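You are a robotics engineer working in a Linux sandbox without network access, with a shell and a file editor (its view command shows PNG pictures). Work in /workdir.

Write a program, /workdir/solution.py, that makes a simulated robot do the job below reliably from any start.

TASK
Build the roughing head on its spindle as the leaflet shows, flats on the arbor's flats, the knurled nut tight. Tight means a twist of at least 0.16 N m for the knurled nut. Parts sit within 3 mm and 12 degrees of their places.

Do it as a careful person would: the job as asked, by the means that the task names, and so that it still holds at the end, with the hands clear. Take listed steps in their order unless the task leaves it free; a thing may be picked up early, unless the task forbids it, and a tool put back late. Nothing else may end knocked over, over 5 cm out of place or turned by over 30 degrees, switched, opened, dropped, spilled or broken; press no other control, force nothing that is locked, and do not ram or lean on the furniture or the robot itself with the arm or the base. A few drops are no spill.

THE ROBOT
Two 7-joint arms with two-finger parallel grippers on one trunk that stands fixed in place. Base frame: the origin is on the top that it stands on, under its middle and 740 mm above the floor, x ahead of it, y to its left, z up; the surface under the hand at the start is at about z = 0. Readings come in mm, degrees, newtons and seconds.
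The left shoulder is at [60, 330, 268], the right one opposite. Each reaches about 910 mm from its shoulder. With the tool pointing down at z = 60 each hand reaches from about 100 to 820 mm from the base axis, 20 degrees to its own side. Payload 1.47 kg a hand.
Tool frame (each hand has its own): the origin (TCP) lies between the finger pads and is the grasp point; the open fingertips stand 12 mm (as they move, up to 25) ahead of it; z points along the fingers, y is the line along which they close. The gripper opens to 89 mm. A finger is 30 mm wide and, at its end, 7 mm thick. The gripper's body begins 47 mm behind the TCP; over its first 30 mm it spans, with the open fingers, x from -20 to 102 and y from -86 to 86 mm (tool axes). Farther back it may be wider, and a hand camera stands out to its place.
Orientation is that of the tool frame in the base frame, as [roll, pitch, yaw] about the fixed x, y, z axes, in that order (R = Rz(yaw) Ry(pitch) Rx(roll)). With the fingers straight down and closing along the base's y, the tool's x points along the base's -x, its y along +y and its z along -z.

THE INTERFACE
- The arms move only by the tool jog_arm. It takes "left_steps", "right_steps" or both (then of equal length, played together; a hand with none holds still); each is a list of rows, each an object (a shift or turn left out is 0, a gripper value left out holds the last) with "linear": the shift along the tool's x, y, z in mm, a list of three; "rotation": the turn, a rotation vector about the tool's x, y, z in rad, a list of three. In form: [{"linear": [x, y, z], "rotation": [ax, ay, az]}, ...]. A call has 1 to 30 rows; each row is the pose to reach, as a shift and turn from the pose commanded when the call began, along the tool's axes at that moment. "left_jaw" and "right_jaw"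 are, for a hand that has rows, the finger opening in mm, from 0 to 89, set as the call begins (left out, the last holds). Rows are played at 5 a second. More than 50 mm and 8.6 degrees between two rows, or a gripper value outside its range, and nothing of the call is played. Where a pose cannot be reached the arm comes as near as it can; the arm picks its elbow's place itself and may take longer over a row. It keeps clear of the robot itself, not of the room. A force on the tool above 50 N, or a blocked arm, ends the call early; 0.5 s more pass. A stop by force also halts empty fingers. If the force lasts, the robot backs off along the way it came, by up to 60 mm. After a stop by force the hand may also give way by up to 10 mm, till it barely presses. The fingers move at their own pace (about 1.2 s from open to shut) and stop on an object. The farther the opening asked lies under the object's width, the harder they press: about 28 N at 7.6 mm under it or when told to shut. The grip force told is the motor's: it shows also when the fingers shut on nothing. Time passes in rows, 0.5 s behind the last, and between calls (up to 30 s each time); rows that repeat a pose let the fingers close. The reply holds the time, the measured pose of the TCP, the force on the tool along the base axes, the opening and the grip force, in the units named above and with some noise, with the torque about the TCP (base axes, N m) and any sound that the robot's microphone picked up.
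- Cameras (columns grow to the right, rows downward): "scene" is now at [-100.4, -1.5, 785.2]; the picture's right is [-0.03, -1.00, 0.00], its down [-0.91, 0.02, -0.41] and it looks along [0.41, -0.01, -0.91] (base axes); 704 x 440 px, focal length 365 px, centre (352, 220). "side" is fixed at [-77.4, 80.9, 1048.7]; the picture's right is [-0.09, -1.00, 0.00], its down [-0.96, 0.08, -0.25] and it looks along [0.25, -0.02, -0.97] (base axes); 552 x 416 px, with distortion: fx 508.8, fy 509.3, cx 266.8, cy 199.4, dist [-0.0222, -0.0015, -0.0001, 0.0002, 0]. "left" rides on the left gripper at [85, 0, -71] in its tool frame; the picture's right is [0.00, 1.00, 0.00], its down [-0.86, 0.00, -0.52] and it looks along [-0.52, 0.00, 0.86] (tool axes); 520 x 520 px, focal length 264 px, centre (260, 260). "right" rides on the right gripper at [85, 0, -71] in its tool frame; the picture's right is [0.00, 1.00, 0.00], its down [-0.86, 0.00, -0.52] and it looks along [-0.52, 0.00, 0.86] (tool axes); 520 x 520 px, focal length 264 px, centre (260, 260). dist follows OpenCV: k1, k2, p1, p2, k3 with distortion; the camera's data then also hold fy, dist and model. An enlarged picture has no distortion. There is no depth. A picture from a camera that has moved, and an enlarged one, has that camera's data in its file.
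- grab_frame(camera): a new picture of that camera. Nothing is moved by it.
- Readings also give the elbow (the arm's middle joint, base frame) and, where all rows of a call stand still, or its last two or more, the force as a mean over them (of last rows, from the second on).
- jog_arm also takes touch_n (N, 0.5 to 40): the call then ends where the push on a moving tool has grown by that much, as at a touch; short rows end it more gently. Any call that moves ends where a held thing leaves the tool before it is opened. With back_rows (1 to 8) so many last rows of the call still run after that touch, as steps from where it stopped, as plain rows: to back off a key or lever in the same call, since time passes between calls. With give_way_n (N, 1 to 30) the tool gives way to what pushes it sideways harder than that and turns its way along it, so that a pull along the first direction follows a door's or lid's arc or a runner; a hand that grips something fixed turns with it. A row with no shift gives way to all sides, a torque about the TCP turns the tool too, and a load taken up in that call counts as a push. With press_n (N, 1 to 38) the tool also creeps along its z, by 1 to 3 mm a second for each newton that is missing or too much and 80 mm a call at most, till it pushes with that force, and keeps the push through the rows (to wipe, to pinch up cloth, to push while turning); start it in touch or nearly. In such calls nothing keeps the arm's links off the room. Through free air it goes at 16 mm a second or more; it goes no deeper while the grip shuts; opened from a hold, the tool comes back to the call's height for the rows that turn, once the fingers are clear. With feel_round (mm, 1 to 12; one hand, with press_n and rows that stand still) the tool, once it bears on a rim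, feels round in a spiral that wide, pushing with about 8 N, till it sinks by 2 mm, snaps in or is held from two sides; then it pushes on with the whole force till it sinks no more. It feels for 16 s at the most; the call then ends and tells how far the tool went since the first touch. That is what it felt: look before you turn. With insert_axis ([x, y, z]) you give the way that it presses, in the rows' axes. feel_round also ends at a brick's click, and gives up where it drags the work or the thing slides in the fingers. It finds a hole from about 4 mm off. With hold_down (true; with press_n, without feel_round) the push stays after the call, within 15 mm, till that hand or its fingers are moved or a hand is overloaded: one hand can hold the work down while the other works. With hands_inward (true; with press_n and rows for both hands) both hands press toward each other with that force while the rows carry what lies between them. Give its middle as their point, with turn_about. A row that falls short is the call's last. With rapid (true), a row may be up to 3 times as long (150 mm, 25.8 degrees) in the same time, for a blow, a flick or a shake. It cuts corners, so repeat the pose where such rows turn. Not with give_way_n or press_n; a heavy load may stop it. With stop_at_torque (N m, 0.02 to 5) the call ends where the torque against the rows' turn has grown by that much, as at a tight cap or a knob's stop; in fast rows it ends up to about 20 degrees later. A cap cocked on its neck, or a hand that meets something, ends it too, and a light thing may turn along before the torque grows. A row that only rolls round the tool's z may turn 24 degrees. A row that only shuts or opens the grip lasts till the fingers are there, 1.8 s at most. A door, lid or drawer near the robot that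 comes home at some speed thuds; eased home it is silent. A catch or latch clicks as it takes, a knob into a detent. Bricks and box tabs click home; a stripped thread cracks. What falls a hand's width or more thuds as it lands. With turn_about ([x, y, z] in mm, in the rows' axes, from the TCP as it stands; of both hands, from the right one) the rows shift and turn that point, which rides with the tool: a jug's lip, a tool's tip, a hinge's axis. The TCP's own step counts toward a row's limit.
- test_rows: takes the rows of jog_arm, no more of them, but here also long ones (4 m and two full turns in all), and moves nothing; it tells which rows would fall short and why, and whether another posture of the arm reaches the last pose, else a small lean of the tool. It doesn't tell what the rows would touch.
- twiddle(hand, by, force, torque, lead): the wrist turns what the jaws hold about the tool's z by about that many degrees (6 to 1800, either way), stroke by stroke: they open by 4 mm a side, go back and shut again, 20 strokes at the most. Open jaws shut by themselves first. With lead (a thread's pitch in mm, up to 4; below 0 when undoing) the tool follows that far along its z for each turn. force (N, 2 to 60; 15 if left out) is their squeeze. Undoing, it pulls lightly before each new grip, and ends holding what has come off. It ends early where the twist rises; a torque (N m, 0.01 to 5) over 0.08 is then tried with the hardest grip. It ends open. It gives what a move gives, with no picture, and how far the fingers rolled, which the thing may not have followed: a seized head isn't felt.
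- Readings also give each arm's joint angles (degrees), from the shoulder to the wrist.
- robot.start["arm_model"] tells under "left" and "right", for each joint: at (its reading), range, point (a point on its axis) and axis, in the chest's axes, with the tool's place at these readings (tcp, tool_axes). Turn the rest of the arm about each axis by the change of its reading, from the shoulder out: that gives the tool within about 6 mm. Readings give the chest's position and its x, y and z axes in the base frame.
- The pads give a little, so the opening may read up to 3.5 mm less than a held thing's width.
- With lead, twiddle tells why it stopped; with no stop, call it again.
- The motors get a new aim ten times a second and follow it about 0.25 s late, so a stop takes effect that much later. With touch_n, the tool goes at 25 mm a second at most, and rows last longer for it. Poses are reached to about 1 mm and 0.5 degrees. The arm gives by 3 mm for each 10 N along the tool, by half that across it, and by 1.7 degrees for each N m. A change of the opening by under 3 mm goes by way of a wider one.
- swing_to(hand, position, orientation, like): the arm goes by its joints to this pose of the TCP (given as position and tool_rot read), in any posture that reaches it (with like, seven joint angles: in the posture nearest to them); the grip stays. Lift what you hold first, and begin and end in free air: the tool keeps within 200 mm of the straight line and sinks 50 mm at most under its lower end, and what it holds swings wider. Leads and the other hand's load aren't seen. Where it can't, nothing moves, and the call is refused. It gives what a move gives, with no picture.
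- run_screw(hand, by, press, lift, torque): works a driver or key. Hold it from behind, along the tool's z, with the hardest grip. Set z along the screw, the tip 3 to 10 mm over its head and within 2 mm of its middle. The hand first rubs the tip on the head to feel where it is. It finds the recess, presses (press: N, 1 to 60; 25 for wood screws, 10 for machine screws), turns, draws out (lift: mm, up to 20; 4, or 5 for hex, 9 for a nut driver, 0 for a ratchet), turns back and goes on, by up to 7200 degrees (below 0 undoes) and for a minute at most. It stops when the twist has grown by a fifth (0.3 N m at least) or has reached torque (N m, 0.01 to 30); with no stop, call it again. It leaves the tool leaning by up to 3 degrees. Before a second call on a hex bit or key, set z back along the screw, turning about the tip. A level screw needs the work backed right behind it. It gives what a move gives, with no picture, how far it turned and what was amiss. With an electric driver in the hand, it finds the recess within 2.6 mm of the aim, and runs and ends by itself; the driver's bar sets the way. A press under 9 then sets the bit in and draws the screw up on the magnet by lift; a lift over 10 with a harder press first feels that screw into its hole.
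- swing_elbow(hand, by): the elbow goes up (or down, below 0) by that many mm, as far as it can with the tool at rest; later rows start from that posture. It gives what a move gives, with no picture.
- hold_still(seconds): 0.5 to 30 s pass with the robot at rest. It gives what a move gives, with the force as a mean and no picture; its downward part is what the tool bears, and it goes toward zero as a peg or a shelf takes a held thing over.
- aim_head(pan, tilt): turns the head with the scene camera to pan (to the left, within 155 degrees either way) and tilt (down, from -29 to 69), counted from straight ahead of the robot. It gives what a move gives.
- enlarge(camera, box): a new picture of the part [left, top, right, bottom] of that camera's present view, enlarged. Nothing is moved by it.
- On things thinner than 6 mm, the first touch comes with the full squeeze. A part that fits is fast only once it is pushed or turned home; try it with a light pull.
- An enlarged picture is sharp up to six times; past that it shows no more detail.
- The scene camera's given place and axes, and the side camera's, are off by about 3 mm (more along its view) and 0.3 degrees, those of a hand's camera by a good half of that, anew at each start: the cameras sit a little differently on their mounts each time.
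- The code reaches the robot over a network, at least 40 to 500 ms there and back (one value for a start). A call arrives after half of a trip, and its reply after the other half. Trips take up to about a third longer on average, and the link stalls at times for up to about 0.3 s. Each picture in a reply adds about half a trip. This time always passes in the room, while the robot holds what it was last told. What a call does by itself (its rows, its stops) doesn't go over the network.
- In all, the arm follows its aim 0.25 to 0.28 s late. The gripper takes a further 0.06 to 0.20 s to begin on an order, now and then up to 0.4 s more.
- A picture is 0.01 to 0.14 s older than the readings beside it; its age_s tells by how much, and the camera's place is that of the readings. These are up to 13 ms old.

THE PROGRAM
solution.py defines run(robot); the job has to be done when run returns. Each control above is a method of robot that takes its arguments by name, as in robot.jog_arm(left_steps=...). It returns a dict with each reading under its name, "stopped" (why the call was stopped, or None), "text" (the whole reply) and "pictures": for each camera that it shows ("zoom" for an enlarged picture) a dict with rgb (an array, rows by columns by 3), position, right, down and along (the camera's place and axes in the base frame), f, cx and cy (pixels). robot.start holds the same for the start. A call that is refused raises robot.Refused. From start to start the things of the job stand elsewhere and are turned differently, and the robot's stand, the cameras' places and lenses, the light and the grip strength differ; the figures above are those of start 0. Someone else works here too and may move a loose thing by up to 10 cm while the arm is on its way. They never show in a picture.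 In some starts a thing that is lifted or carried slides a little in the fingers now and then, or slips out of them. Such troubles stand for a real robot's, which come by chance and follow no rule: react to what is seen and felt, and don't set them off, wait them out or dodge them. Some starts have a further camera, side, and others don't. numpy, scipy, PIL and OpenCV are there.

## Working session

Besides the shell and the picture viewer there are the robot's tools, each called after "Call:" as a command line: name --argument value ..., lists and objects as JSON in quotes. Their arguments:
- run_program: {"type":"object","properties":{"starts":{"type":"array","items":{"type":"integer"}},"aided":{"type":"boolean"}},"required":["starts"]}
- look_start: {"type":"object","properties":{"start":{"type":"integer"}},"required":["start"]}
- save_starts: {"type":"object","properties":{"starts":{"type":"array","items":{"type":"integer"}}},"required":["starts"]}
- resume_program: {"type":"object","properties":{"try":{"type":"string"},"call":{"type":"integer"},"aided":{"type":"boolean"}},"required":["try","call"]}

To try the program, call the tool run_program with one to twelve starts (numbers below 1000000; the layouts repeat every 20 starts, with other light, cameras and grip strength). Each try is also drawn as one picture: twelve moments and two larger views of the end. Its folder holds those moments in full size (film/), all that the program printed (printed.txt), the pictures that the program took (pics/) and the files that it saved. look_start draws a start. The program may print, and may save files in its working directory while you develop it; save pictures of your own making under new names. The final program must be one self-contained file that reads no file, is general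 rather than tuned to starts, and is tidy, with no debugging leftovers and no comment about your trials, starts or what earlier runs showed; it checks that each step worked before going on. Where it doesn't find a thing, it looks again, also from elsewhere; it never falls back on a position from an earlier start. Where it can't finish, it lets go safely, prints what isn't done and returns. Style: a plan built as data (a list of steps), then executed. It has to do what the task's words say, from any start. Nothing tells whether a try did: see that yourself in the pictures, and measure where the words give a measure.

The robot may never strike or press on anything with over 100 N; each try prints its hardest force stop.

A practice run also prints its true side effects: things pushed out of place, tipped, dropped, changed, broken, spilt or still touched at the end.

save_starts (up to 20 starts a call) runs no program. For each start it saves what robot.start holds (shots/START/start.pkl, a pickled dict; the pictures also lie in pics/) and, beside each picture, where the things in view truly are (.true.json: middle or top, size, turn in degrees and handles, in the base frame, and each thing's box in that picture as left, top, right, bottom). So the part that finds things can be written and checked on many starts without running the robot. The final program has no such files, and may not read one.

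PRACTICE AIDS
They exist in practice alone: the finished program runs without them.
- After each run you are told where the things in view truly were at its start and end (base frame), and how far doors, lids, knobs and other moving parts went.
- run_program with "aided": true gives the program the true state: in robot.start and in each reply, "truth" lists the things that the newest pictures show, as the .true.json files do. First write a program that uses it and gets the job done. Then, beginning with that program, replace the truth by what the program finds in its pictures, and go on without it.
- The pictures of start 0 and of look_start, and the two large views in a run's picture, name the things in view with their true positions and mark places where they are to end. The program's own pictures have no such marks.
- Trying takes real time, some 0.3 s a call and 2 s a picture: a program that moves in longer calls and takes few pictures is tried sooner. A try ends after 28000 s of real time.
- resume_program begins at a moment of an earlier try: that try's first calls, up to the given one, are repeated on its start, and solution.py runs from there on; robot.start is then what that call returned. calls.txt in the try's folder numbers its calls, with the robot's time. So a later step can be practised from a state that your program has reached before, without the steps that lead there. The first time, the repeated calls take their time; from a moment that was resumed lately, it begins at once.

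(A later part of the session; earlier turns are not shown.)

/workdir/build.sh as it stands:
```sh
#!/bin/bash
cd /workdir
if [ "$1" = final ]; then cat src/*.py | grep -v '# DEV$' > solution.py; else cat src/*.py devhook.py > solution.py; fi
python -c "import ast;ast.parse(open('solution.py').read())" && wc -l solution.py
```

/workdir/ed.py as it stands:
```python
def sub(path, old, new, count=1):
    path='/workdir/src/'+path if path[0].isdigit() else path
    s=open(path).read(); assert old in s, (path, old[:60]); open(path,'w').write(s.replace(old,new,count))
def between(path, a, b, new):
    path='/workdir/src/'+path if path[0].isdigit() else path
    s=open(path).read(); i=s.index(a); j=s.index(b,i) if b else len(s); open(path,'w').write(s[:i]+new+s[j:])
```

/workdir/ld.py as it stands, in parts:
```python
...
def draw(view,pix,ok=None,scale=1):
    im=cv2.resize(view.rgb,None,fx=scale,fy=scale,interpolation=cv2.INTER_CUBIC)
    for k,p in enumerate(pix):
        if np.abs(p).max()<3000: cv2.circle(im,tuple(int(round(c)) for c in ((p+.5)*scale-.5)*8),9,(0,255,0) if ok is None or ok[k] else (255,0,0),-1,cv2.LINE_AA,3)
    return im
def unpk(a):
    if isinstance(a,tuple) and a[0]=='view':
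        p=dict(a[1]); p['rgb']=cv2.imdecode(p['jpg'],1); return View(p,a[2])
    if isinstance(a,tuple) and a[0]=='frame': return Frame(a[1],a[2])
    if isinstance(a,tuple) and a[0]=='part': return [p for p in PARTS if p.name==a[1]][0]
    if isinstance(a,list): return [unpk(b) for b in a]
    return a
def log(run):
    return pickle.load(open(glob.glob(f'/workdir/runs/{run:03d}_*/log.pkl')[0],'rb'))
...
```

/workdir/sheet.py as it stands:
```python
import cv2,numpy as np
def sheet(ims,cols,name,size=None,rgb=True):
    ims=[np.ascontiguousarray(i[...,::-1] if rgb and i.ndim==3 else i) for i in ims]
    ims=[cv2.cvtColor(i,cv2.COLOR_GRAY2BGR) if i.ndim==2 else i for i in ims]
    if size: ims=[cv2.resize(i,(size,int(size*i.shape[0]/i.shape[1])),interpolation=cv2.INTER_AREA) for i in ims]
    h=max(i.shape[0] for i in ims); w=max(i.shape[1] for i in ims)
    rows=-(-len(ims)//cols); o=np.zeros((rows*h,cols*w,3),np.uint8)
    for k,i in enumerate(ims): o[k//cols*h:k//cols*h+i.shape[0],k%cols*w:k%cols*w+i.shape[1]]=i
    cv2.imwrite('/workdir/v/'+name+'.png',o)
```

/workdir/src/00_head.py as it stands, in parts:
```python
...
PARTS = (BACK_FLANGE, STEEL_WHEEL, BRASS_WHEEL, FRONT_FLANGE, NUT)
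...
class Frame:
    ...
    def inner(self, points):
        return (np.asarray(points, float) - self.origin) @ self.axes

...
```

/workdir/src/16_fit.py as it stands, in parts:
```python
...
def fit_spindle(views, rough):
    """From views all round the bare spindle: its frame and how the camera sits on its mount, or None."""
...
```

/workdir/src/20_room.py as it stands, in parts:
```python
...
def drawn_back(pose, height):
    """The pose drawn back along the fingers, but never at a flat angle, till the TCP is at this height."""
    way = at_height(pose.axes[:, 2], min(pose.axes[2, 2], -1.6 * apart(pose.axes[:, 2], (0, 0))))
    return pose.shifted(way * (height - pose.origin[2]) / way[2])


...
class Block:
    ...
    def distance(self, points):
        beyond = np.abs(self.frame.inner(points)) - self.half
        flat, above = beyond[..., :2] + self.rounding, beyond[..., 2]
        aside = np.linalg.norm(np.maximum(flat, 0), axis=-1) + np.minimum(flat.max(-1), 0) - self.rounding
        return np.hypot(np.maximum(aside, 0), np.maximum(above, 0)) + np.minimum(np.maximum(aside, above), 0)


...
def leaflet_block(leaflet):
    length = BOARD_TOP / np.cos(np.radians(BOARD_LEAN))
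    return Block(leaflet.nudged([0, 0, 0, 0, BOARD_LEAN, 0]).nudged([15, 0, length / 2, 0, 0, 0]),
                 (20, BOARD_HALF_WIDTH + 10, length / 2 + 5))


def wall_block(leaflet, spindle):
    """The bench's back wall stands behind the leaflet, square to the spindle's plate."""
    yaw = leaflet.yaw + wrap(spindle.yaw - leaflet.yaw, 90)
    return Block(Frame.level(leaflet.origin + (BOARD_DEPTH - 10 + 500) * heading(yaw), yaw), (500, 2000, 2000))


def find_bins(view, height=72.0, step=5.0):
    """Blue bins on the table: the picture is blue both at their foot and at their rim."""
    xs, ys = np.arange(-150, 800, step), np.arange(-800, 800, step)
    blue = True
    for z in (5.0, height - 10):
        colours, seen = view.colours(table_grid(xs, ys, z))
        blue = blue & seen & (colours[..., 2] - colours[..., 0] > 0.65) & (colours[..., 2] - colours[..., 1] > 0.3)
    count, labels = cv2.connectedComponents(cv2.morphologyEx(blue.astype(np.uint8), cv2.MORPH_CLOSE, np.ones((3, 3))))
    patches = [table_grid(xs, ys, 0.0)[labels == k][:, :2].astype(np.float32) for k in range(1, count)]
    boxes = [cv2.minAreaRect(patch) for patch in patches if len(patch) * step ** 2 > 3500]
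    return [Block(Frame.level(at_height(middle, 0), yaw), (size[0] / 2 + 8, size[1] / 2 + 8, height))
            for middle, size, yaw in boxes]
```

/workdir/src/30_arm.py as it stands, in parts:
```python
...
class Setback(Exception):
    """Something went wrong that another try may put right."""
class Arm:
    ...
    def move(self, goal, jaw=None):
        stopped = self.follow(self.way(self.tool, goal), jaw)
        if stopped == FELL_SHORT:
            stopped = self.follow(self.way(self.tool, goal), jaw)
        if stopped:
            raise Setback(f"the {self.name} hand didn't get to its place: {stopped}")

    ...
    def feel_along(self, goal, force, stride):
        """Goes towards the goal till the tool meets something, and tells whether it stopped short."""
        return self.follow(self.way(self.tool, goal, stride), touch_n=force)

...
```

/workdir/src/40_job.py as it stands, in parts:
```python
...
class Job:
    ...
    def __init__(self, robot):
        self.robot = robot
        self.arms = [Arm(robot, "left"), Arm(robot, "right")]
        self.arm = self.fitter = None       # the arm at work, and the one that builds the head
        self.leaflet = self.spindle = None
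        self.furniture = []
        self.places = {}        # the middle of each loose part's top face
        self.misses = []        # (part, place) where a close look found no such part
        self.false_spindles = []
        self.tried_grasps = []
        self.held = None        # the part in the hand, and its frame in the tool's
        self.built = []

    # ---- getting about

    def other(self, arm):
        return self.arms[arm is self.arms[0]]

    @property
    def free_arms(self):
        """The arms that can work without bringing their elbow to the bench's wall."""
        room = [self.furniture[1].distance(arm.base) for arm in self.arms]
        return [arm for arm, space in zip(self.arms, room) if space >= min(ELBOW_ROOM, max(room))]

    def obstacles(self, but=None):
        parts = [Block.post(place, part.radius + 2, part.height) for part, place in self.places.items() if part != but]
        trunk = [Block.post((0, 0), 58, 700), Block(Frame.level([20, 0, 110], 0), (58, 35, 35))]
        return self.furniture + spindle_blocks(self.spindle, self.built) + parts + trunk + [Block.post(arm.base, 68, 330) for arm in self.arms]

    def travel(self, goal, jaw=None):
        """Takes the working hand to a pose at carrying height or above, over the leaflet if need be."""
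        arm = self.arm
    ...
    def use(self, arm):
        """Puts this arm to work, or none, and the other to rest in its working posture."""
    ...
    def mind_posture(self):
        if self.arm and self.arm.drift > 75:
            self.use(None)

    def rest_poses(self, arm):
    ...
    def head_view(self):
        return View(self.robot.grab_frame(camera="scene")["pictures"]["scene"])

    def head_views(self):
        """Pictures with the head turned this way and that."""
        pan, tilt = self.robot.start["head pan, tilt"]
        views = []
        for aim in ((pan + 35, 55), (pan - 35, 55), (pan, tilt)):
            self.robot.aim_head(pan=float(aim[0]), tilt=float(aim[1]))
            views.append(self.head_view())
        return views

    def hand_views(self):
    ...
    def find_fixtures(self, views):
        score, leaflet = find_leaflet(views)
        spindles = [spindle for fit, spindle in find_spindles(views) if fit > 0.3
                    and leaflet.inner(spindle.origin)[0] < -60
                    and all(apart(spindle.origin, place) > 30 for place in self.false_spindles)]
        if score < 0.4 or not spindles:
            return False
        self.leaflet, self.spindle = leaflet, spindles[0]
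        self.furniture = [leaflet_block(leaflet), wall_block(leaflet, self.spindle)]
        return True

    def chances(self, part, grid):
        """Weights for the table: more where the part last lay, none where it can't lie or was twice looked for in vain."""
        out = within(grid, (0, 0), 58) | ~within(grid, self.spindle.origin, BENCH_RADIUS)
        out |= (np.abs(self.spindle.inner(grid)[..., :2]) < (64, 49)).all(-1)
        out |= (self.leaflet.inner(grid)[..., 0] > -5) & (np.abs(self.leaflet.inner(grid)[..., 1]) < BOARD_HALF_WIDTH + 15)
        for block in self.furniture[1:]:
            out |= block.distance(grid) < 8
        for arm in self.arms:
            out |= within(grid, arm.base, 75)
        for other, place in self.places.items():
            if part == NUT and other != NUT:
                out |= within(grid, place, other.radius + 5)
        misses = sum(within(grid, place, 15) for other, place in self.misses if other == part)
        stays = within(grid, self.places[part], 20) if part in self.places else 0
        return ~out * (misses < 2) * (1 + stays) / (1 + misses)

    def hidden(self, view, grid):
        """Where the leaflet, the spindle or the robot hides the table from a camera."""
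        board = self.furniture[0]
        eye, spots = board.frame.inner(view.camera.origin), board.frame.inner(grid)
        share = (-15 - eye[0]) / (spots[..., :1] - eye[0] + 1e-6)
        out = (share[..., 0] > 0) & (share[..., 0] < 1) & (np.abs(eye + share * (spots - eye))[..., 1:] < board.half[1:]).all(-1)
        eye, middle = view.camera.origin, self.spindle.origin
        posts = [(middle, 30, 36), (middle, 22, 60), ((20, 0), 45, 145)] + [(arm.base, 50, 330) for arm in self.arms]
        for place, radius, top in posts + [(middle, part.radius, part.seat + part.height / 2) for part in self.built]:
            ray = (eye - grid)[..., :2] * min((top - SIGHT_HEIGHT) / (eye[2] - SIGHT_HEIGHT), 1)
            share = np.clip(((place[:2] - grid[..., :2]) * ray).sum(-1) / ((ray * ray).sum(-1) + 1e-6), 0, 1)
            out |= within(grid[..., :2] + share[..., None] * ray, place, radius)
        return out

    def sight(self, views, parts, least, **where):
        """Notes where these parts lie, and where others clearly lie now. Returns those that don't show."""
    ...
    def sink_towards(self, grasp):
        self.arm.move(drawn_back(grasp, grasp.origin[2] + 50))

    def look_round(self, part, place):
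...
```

View /workdir/v/bins.png

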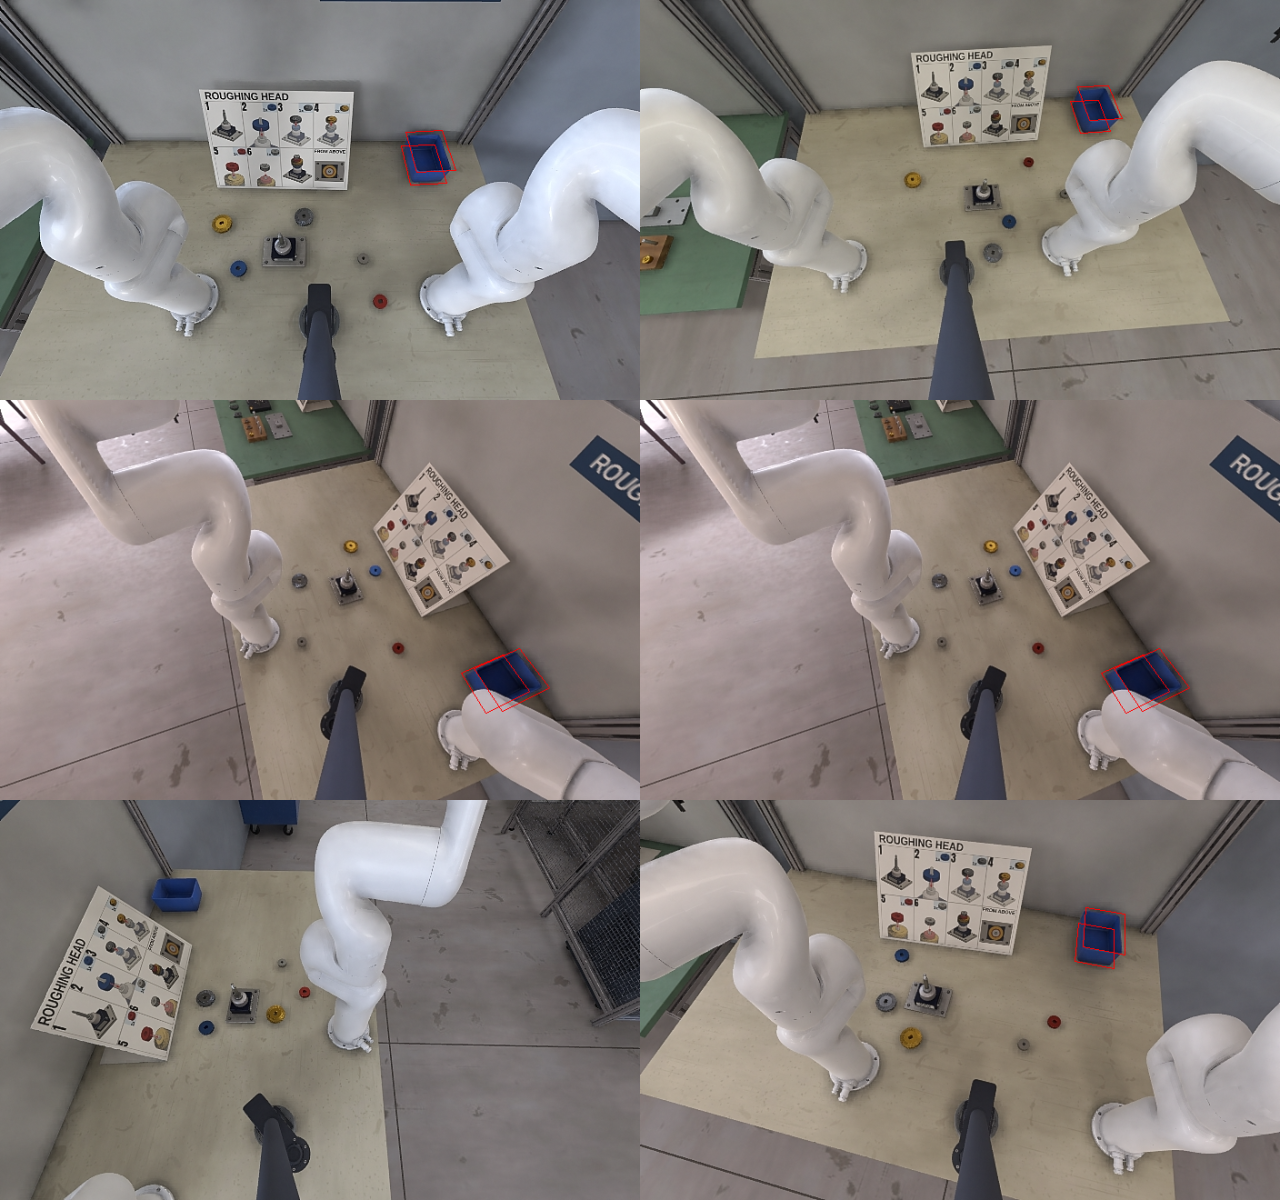

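```bash
cd /workdir && python - <<'E'
from ed import sub
sub('src/20_room.py','def find_bins(view, height=72.0, step=5.0):','def find_bins(view, height=72.0, margin=20.0, step=5.0):')
sub('src/20_room.py','(size[0] / 2 + 8, size[1] / 2 + 8, height)','(size[0] / 2 + margin, size[1] / 2 + margin, height)')
sub('src/40_job.py','''        self.furniture = []
''','''        self.board = self.wall = None
        self.bins = []
''')
sub('src/40_job.py','''    @property
    def free_arms(self):''','''    @property
    def furniture(self):
        return [self.board, self.wall, *self.bins]

    @property
    def free_arms(self):''')
sub('src/40_job.py','self.furniture[1].distance(arm.base)','self.wall.distance(arm.base)')
sub('src/40_job.py','''        self.furniture = [leaflet_block(leaflet), wall_block(leaflet, self.spindle)]
''','''        self.board, self.wall = leaflet_block(leaflet), wall_block(leaflet, self.spindle)
''')
sub('src/40_job.py','''        for block in self.furniture[1:]:
            out |= block.distance(grid) < 8
''','''        for block in (self.wall, *self.bins):
            out |= block.distance(grid) < 5
''')
sub('src/40_job.py','''        board = self.furniture[0]
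        eye, spots = board.frame.inner(view.camera.origin), board.frame.inner(grid)''','''        board = self.board
        eye, spots = board.frame.inner(view.camera.origin), board.frame.inner(grid)''')
sub('src/40_job.py','''    def head_views(self):''','''    def overview(self):
        """A head picture with both arms at rest, which also tells where the bins stand."""
        self.use(None)
        view = self.head_view()
        self.bins = find_bins(view) or self.bins
        return view

    def head_views(self):''')
sub('src/40_job.py','''        self.use(None)
        parts = self.sight([self.head_view()], parts, 0.45)''','''        parts = self.sight([self.overview()], parts, 0.45)''')
sub('src/40_job.py','''        views.append(self.head_view())
        self.furniture += find_bins(views[-1])
        missing = self.sight(views, PARTS, 0.6)''','''        missing = self.sight(views + [self.overview()], PARTS, 0.6)''')
sub('src/40_job.py','''        self.arm.move(drawn_back(grasp, grasp.origin[2] + 50))
''','''        stopped = self.arm.feel_along(drawn_back(grasp, grasp.origin[2] + 50), 7, 15)
        if stopped:
            raise Setback(f"the {self.arm.name} hand didn't get down: {stopped}")
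''')
E
grep -n "furniture" src/*.py exp_*.py | cut -c1-150
```

```text
src/40_job.py:28:    def furniture(self):
src/40_job.py:40:        return self.furniture + spindle_blocks(self.spindle, self.built) + parts + trunk + [Block.post(arm.base, 68, 330) for arm in 
src/40_job.py:46:        if clearance(self.furniture, arm.way(arm.tool, goal), 89) < min(15, clearance(self.furniture, [arm.tool, goal], 89) - 1):
src/40_job.py:70:            if min(block.distance(np.array(sweep)).min() for block in self.furniture) > 125:
src/40_job.py:111:                if clearance(self.furniture, [pose], 89) > 30:
src/40_job.py:211:            pose = next((pose for pose in poses if clearance(self.furniture, [pose], 89) > 20 and arm.reaches(pose)), None)
exp_pocket.py:3:    part = FRONT_FLANGE; real = self.places[part]; self.furniture.append(Block.post(real, 22, 12))
```

```bash
cd /workdir && python - <<'E'
from ed import sub
sub('src/40_job.py','''        stopped = self.arm.feel_along(drawn_back(grasp, grasp.origin[2] + 50), 7, 15)
        if stopped:
            raise Setback(f"the {self.arm.name} hand didn't get down: {stopped}")
''','''        self.arm.feel_along(drawn_back(grasp, grasp.origin[2] + 50), 7, 15)
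''')
E
./build.sh
```

```text
1534 solution.py
```

Call:
run_program --starts '[223,224,225,226,227,228,229,230,231,232,233,234]'

```text
start 223: the program ran to its end; ended at 423 s after 163 calls; force stops 0; side effects: none; picture: runs/030_start223/film.png
truly, at the start (base frame, mm): back flange middle [177.0, -43.0, 6.0], turned 96.0 degrees; steel wire wheel middle [183.0, -317.0, 7.0], turned 165.0 degrees; brass wire wheel middle [306.0, -275.0, 7.0], turned 12.0 degrees; front flange middle [222.0, -194.0, 6.0], turned -11.0 degrees; knurled nut middle [421.0, -320.0, 8.0], turned -33.0 degrees; leaflet middle [531.0, 5.0, 133.0], turned -106.0 degrees
truly, at the end (base frame, mm): back flange middle [290.0, -100.0, 76.0], turned 85.0 degrees; steel wire wheel middle [290.0, -100.0, 88.0], turned -90.0 degrees; brass wire wheel middle [290.0, -100.0, 101.0], turned 91.0 degrees; front flange middle [290.0, -100.0, 113.0], turned 92.0 degrees; knurled nut middle [290.0, -100.0, 127.0], turned 81.0 degrees
The roughing head is built and its nut is tight. cpu 42

start 224: the program ran to its end; ended at 470 s after 183 calls; force stops 0; side effects: none; picture: runs/030_start224/film.png
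truly, at the start (base frame, mm): back flange middle [149.0, -177.0, 6.0], turned -2.0 degrees; steel wire wheel middle [53.0, -113.0, 7.0], turned -15.0 degrees; brass wire wheel middle [320.0, 131.0, 7.0], turned -160.0 degrees; front flange middle [363.0, -278.0, 6.0], turned 69.0 degrees; knurled nut middle [230.0, -375.0, 8.0], turned -95.0 degrees; parts bin middle [550.0, -550.0, 35.0], turned -87.0 degrees; leaflet middle [550.0, -117.0, 133.0], turned -90.0 degrees
truly, at the end (base frame, mm): back flange middle [240.0, -100.0, 76.0], turned -90.0 degrees; steel wire wheel middle [240.0, -99.0, 88.0], turned -91.0 degrees; brass wire wheel middle [240.0, -100.0, 101.0], turned -90.0 degrees; front flange middle [240.0, -100.0, 113.0], turned 83.0 degrees; knurled nut middle [240.0, -100.0, 127.0], turned 9.0 degrees
The roughing head is built and its nut is tight. cpu 44

start 225: the program ran to its end; ended at 429 s after 177 calls; force stops 0; side effects: none; picture: runs/030_start225/film.png
truly, at the start (base frame, mm): back flange middle [407.0, -42.0, 6.0], turned 157.0 degrees; steel wire wheel middle [190.0, 14.0, 7.0], turned 25.0 degrees; brass wire wheel middle [231.0, 161.0, 7.0], turned 44.0 degrees; front flange middle [185.0, -159.0, 6.0], turned -76.0 degrees; knurled nut middle [258.0, -324.0, 8.0], turned -42.0 degrees; leaflet middle [587.0, -104.0, 133.0], turned -85.0 degrees
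truly, at the end (base frame, mm): back flange middle [290.0, -100.0, 76.0], turned 90.0 degrees; steel wire wheel middle [290.0, -100.0, 88.0], turned 91.0 degrees; brass wire wheel middle [290.0, -99.0, 101.0], turned 90.0 degrees; front flange middle [290.0, -100.0, 113.0], turned -91.0 degrees; knurled nut middle [290.0, -100.0, 127.0], turned 73.0 degrees
The roughing head is built and its nut is tight. cpu 44

start 226: the program ran to its end; ended at 465 s after 208 calls; force stops 0; side effects: none; picture: runs/030_start226/film.png
truly, at the start (base frame, mm): back flange middle [374.0, 162.0, 6.0], turned -33.0 degrees; steel wire wheel middle [289.0, 21.0, 7.0], turned -82.0 degrees; brass wire wheel middle [172.0, 251.0, 7.0], turned 56.0 degrees; front flange middle [264.0, 310.0, 6.0], turned -142.0 degrees; knurled nut middle [376.0, -15.0, 8.0], turned 1.0 degrees; leaflet middle [556.0, 184.0, 133.0], turned -88.0 degrees
truly, at the end (base frame, mm): back flange middle [290.0, 201.0, 76.0], turned -90.0 degrees; steel wire wheel middle [290.0, 200.0, 88.0], turned -91.0 degrees; brass wire wheel middle [290.0, 200.0, 101.0], turned 89.0 degrees; front flange middle [290.0, 201.0, 113.0], turned -90.0 degrees; knurled nut middle [290.0, 200.0, 127.0], turned 94.0 degrees
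Setback: the part slipped out of the fingers
The roughing head is built and its nut is tight. cpu 47

start 227: the program ran to its end; ended at 1899 s after 1233 calls; force stops 2, the hardest at 50 N; side effects: none; picture: runs/030_start227/film.png
truly, at the start (base frame, mm): back flange middle [368.0, -148.0, 6.0], turned -80.0 degrees; steel wire wheel middle [175.0, -212.0, 7.0], turned -146.0 degrees; brass wire wheel middle [377.0, 12.0, 7.0], turned 29.0 degrees; front flange middle [296.0, -245.0, 6.0], turned 79.0 degrees; knurled nut middle [402.0, -264.0, 8.0], turned 151.0 degrees; leaflet middle [551.0, -32.0, 133.0], turned -92.0 degrees; parts bin middle [600.0, -550.0, 35.0], turned -87.0 degrees
truly, at the end (base frame, mm): back flange middle [290.0, -100.0, 76.0], turned -90.0 degrees; steel wire wheel middle [290.0, -100.0, 88.0], turned -90.0 degrees; brass wire wheel middle [290.0, -99.0, 101.0], turned 91.0 degrees; front flange middle [290.0, -100.0, 113.0], turned 86.0 degrees; knurled nut middle [433.0, -226.0, 8.0], turned 143.0 degrees
Setback: the part slipped out of the fingers
Setback: the part slipped out of the fingers
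TUMBLED#45 knurl m-0.14 [112. 159.  17.] tilt 105 None NONE
TUMBLED#53 knurl m-0.14 [ 318. -554.   23.] tilt 75 None NONE
TUMBLED#59 knurl m0.04 [66. 25. 17.] tilt 134 None NONE
Setback: no hand gets a clear view of the knurled nut
TUMBLED#67 knurl m-0.00 [  71. -122.   13.] tilt 95 None NONE
TUMBLED#73 knurl m-0.11 [ 5. 90. 17.] tilt 116 None NONE
TUMBLED#79 knurl m-0.12 [ 107. -144.    9.] tilt 27 None NONE
TUMBLED#85 knurl m-0.13 [114. 106.  22.] tilt 60 None NONE
TUMBLED#93 knurl m-0.11 [ 112. -223.   29.] tilt 63 None NONE
TUMBLED#99 knurl m-0.11 [ 436. -542.   21.] tilt 105 None NONE
TUMBLED#105 knurl m-0.09 [ -36. -387.   24.] tilt 70 None NONE
Setback: no hand gets a clear view of the knurled nut
TUMBLED#113 knurl m-0.11 [398. 332.  15.] tilt 75 None NONE
TUMBLED#119 knurl m-0.13 [ 160. -102.   19.] tilt 75 None NONE
TUMBLED#127 knurl m0.45 [335. -85.  13.] tilt 60 None 
Setback: the fingers didn't get down round the knurled nut
TUMBLED#131 knurl m0.37 [329. -82.  14.] tilt 105 None 
Setback: the fingers didn't get hold of the knurled nut
TUMBLED#135 knurl m0.33 [329. -82.  17.] tilt 108 None 
Setback: the fingers didn't get hold of the knurled nut
TUMBLED#139 knurl m0.40 [337. -73.  17.] tilt 51 None 
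Setback: the fingers didn't get hold of the knurled nut
TUMBLED#143 knurl m0.24 [332. -62.  13.] tilt 73 None 
Setback: the fingers didn't get hold of the knurled nut
TUMBLED#147 knurl m0.27 [333. -70.  13.] tilt 72 None 
Setback: the fingers didn't get hold of the knurled nut
Setback: the fingers didn't get hold of the knurled nut
TUMBLED#153 knurl m0.23 [331. -62.  13.] tilt 72 None 
Setback: the fingers didn't get hold of the knurled nut
Setback: the fingers didn't get hold of the knurled nut
TUMBLED#159 knurl m0.26 [333. -69.  15.] tilt 74 None 
Setback: the fingers didn't get hold of the knurled nut
TUMBLED#163 knurl m0.26 [331. -68.  22.] tilt 105 None 
Setback: the fingers didn't get hold of the knurled nut
Not done: start the knurled nut; tighten the knurled nut; take the hands clear cpu 411

start 228: the program ran to its end; ended at 471 s after 193 calls; force stops 0; side effects: none; picture: runs/030_start228/film.png
truly, at the start (base frame, mm): back flange middle [196.0, 118.0, 6.0], turned -27.0 degrees; steel wire wheel middle [140.0, -239.0, 7.0], turned 101.0 degrees; brass wire wheel middle [377.0, -235.0, 7.0], turned -122.0 degrees; front flange middle [132.0, -130.0, 6.0], turned 172.0 degrees; knurled nut middle [210.0, -13.0, 8.0], turned 45.0 degrees; parts bin middle [600.0, -550.0, 35.0], turned -87.0 degrees; leaflet middle [590.0, -85.0, 133.0], turned -94.0 degrees
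truly, at the end (base frame, mm): back flange middle [290.0, -99.0, 76.0], turned -91.0 degrees; steel wire wheel middle [290.0, -100.0, 88.0], turned 89.0 degrees; brass wire wheel middle [290.0, -100.0, 101.0], turned -92.0 degrees; front flange middle [290.0, -99.0, 113.0], turned 89.0 degrees; knurled nut middle [290.0, -100.0, 127.0], turned 48.0 degrees
Setback: the part slipped out of the fingers
Setback: the part slipped out of the fingers
The roughing head is built and its nut is tight. cpu 46

start 229: the program ran to its end; ended at 732 s after 301 calls; force stops 0; side effects: none; picture: runs/030_start229/film.png
truly, at the start (base frame, mm): back flange middle [246.0, 129.0, 6.0], turned -106.0 degrees; steel wire wheel middle [318.0, -13.0, 7.0], turned 31.0 degrees; brass wire wheel middle [136.0, 2.0, 7.0], turned -6.0 degrees; front flange middle [95.0, -173.0, 6.0], turned 160.0 degrees; knurled nut middle [287.0, -449.0, 8.0], turned 35.0 degrees; leaflet middle [536.0, 38.0, 133.0], turned -87.0 degrees; parts bin middle [550.0, -550.0, 35.0], turned -87.0 degrees
truly, at the end (base frame, mm): back flange middle [240.0, -99.0, 76.0], turned -90.0 degrees; steel wire wheel middle [240.0, -99.0, 88.0], turned 90.0 degrees; brass wire wheel middle [240.0, -100.0, 101.0], turned 90.0 degrees; front flange middle [240.0, -99.0, 113.0], turned 89.0 degrees; knurled nut middle [240.0, -100.0, 127.0], turned -145.0 degrees
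Setback: the part slipped out of the fingers
Setback: the part slipped out of the fingers
Setback: the part slipped out of the fingers
TUMBLED#47 knurl m0.53 [ 372. -345.    8.] tilt 180 None 
TUMBLED#51 knurl m0.18 [ 345. -335.   14.] tilt 151 None NONE
TUMBLED#57 knurl m0.28 [ 340. -337.   14.] tilt 90 None 
The roughing head is built and its nut is tight. cpu 99

start 230: the program ran to its end; ended at 614 s after 303 calls; force stops 0; side effects: none; picture: runs/030_start230/film.png
truly, at the start (base frame, mm): back flange middle [464.0, 79.0, 6.0], turned -167.0 degrees; steel wire wheel middle [297.0, 312.0, 7.0], turned 107.0 degrees; brass wire wheel middle [528.0, 208.0, 7.0], turned 65.0 degrees; front flange middle [217.0, -94.0, 6.0], turned -180.0 degrees; knurled nut middle [95.0, 193.0, 8.0], turned -107.0 degrees; leaflet middle [575.0, -53.0, 133.0], turned -136.0 degrees
truly, at the end (base frame, mm): back flange middle [464.0, 79.0, 6.0], turned -167.0 degrees; steel wire wheel middle [297.0, 312.0, 7.0], turned 107.0 degrees; brass wire wheel middle [528.0, 208.0, 7.0], turned 65.0 degrees; front flange middle [217.0, -94.0, 6.0], turned -180.0 degrees; knurled nut middle [95.0, 193.0, 8.0], turned -107.0 degrees
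Setback: the spindle didn't show clearly
Setback: the spindle didn't show clearly
Setback: the spindle didn't show clearly
Setback: the spindle didn't show clearly
Setback: the spindle didn't show clearly
Setback: the spindle didn't show clearly
Setback: the spindle didn't show clearly
Setback: the spindle didn't show clearly
Setback: the spindle didn't show clearly
Setback: the spindle didn't show clearly
Setback: the spindle didn't show clearly
Setback: the spindle didn't show clearly
Setback: the spindle didn't show clearly
Setback: the spindle didn't show clearly
Not done: measure the spindle; seat the back flange; seat the steel wire wheel; seat the brass wire wheel; sea cpu 188

start 231: the program ran to its end; ended at 431 s after 163 calls; force stops 0; side effects: none; picture: runs/030_start231/film.png
truly, at the start (base frame, mm): back flange middle [105.0, 124.0, 6.0], turned -49.0 degrees; steel wire wheel middle [171.0, -34.0, 7.0], turned -138.0 degrees; brass wire wheel middle [370.0, -50.0, 7.0], turned 113.0 degrees; front flange middle [151.0, -200.0, 6.0], turned 72.0 degrees; knurled nut middle [253.0, -367.0, 8.0], turned 150.0 degrees; leaflet middle [556.0, -27.0, 133.0], turned -91.0 degrees; parts bin middle [600.0, -550.0, 35.0], turned -87.0 degrees
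truly, at the end (base frame, mm): back flange middle [290.0, -99.0, 76.0], turned -94.0 degrees; steel wire wheel middle [290.0, -100.0, 88.0], turned -90.0 degrees; brass wire wheel middle [290.0, -100.0, 101.0], turned 89.0 degrees; front flange middle [290.0, -100.0, 113.0], turned 89.0 degrees; knurled nut middle [290.0, -100.0, 127.0], turned -86.0 degrees
The roughing head is built and its nut is tight. cpu 41

start 232: the program ran to its end; ended at 555 s after 287 calls; force stops 0; side effects: none; picture: runs/030_start232/film.png
truly, at the start (base frame, mm): back flange middle [285.0, 28.0, 6.0], turned -134.0 degrees; steel wire wheel middle [400.0, -319.0, 7.0], turned -82.0 degrees; brass wire wheel middle [395.0, -228.0, 7.0], turned -165.0 degrees; front flange middle [386.0, -59.0, 6.0], turned -175.0 degrees; knurled nut middle [205.0, -204.0, 8.0], turned 123.0 degrees; leaflet middle [573.0, -86.0, 133.0], turned -87.0 degrees; parts bin middle [600.0, -550.0, 35.0], turned -87.0 degrees
truly, at the end (base frame, mm): back flange middle [285.0, 28.0, 6.0], turned -134.0 degrees; steel wire wheel middle [400.0, -319.0, 7.0], turned -82.0 degrees; brass wire wheel middle [395.0, -228.0, 7.0], turned -165.0 degrees; front flange middle [386.0, -59.0, 6.0], turned -175.0 degrees; knurled nut middle [205.0, -204.0, 8.0], turned 123.0 degrees
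Setback: the spindle didn't show clearly
Setback: the spindle didn't show clearly
Setback: the spindle didn't show clearly
Setback: the spindle didn't show clearly
Setback: the spindle didn't show clearly
Setback: the spindle didn't show clearly
Setback: the spindle didn't show clearly
Setback: the spindle didn't show clearly
Setback: the spindle didn't show clearly
Setback: the spindle didn't show clearly
Setback: the spindle didn't show clearly
Setback: the spindle didn't show clearly
Setback: the spindle didn't show clearly
Setback: the spindle didn't show clearly
Not done: measure the spindle; seat the back flange; seat the steel wire wheel; seat the brass wire wheel; sea cpu 188

start 233: the program ran to its end; ended at 468 s after 168 calls; force stops 0; side effects: none; picture: runs/030_start233/film.png
truly, at the start (base frame, mm): back flange middle [432.0, -231.0, 6.0], turned -44.0 degrees; steel wire wheel middle [159.0, -139.0, 7.0], turned -125.0 degrees; brass wire wheel middle [278.0, 48.0, 7.0], turned 166.0 degrees; front flange middle [259.0, -285.0, 6.0], turned 125.0 degrees; knurled nut middle [345.0, -24.0, 8.0], turned -55.0 degrees; leaflet middle [609.0, 8.0, 133.0], turned -82.0 degrees
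truly, at the end (base frame, mm): back flange middle [340.0, -150.0, 76.0], turned -90.0 degrees; steel wire wheel middle [340.0, -149.0, 88.0], turned -90.0 degrees; brass wire wheel middle [340.0, -150.0, 101.0], turned 89.0 degrees; front flange middle [340.0, -151.0, 113.0], turned 90.0 degrees; knurled nut middle [340.0, -150.0, 127.0], turned -82.0 degrees
Setback: the part slipped out of the fingers
The roughing head is built and its nut is tight. cpu 46

start 234: the program ran to its end; ended at 442 s after 174 calls; force stops 0; side effects: none; picture: runs/030_start234/film.png
truly, at the start (base frame, mm): back flange middle [185.0, 132.0, 6.0], turned 113.0 degrees; steel wire wheel middle [338.0, 192.0, 7.0], turned -22.0 degrees; brass wire wheel middle [201.0, -42.0, 7.0], turned -84.0 degrees; front flange middle [66.0, -160.0, 6.0], turned -19.0 degrees; knurled nut middle [164.0, 36.0, 8.0], turned 26.0 degrees; leaflet middle [542.0, -16.0, 133.0], turned -151.0 degrees
truly, at the end (base frame, mm): back flange middle [276.0, 77.0, 76.0], turned 45.0 degrees; steel wire wheel middle [275.0, 78.0, 88.0], turned -136.0 degrees; brass wire wheel middle [275.0, 78.0, 101.0], turned -136.0 degrees; front flange middle [275.0, 77.0, 113.0], turned -136.0 degrees; knurled nut middle [276.0, 78.0, 127.0], turned 157.0 degrees
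The roughing head is built and its nut is tight. cpu 31
```

```bash
cd /workdir; grep SPINDLE runs/030_start23[02]/trace.txt | awk 'NR%14<3 && NR%14>0' | cut -c1-220; grep -h SPINDLE runs/02[689]*/trace.txt runs/030_start22*/trace.txt runs/030_start23[134]/trace.txt | grep -o "\[[^[]*\]$" | tr -d '[]' | awk '{m=9;for(i=1;i<=NF;i++)if($i<m)m=$i; printf "%s ",m}'; cat > t17.py <<'E'
from ld import *
ims=[]
for s in (230,232):
    L=pickle.load(open(f'runs/030_start{s}/log.pkl','rb')); e=[e for e in L if e[0]=='fit_spindle'][0]
    a=unpk(e[1]); fit_spindle(*a); v,met,P=fit_spindle.last
    ims+=[draw(view,p[:,0],m) for view,p,m in zip(a[0],P,met)][:4]
    while len(ims)%4: ims.append(ims[-1]*0)
sheet(ims,4,'sp',size=400)
E
python t17.py
```

```text
runs/030_start230/trace.txt:   SPINDLE#2 [348. 148.   0.] yaw 140.0 tilt [0. 0.] [346.89 148.1  135.05   1.15   0.17  -1.31  -0.03   0.02  -0.07] [0.6  0.56 0.46 0.49]
runs/030_start230/trace.txt:   SPINDLE#3 [348. 148.   0.] yaw 140.0 tilt [0. 0.] [346.94 148.19 148.63   1.18   0.66   0.38   0.1    0.01  -0.02] [0.54 0.53 0.51 0.44]
runs/030_start232/trace.txt:   SPINDLE#2 [ 288. -100.    0.] yaw 0.0 tilt [0. 0.] [ 289.25 -100.33    0.13    0.33    2.01    0.26    0.05   -0.04   -0.02] [0.55 0.56 0.51 0.49]
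runs/030_start232/trace.txt:   SPINDLE#3 [ 288. -100.    0.] yaw 0.0 tilt [0. 0.] [288.98 -99.74  11.38   0.23   2.06   0.88   0.19  -0.06   0.12] [0.51 0.46 0.53 0.55]
0.88 0.92 0.91 0.84 0.83 0.94 0.86 0.9 0.94 0.94 0.96 0.95 0.9 0.82 0.92 0.79 0.89 0.95 0.86 0.93 0.92 0.95 0.86 0.87 0.86 0.88 0.93 0.9 0.92 0.88 0.86 0.81 0.87 0.93 0.89 0.88 0.91 0.94 0.96 0.85 
```

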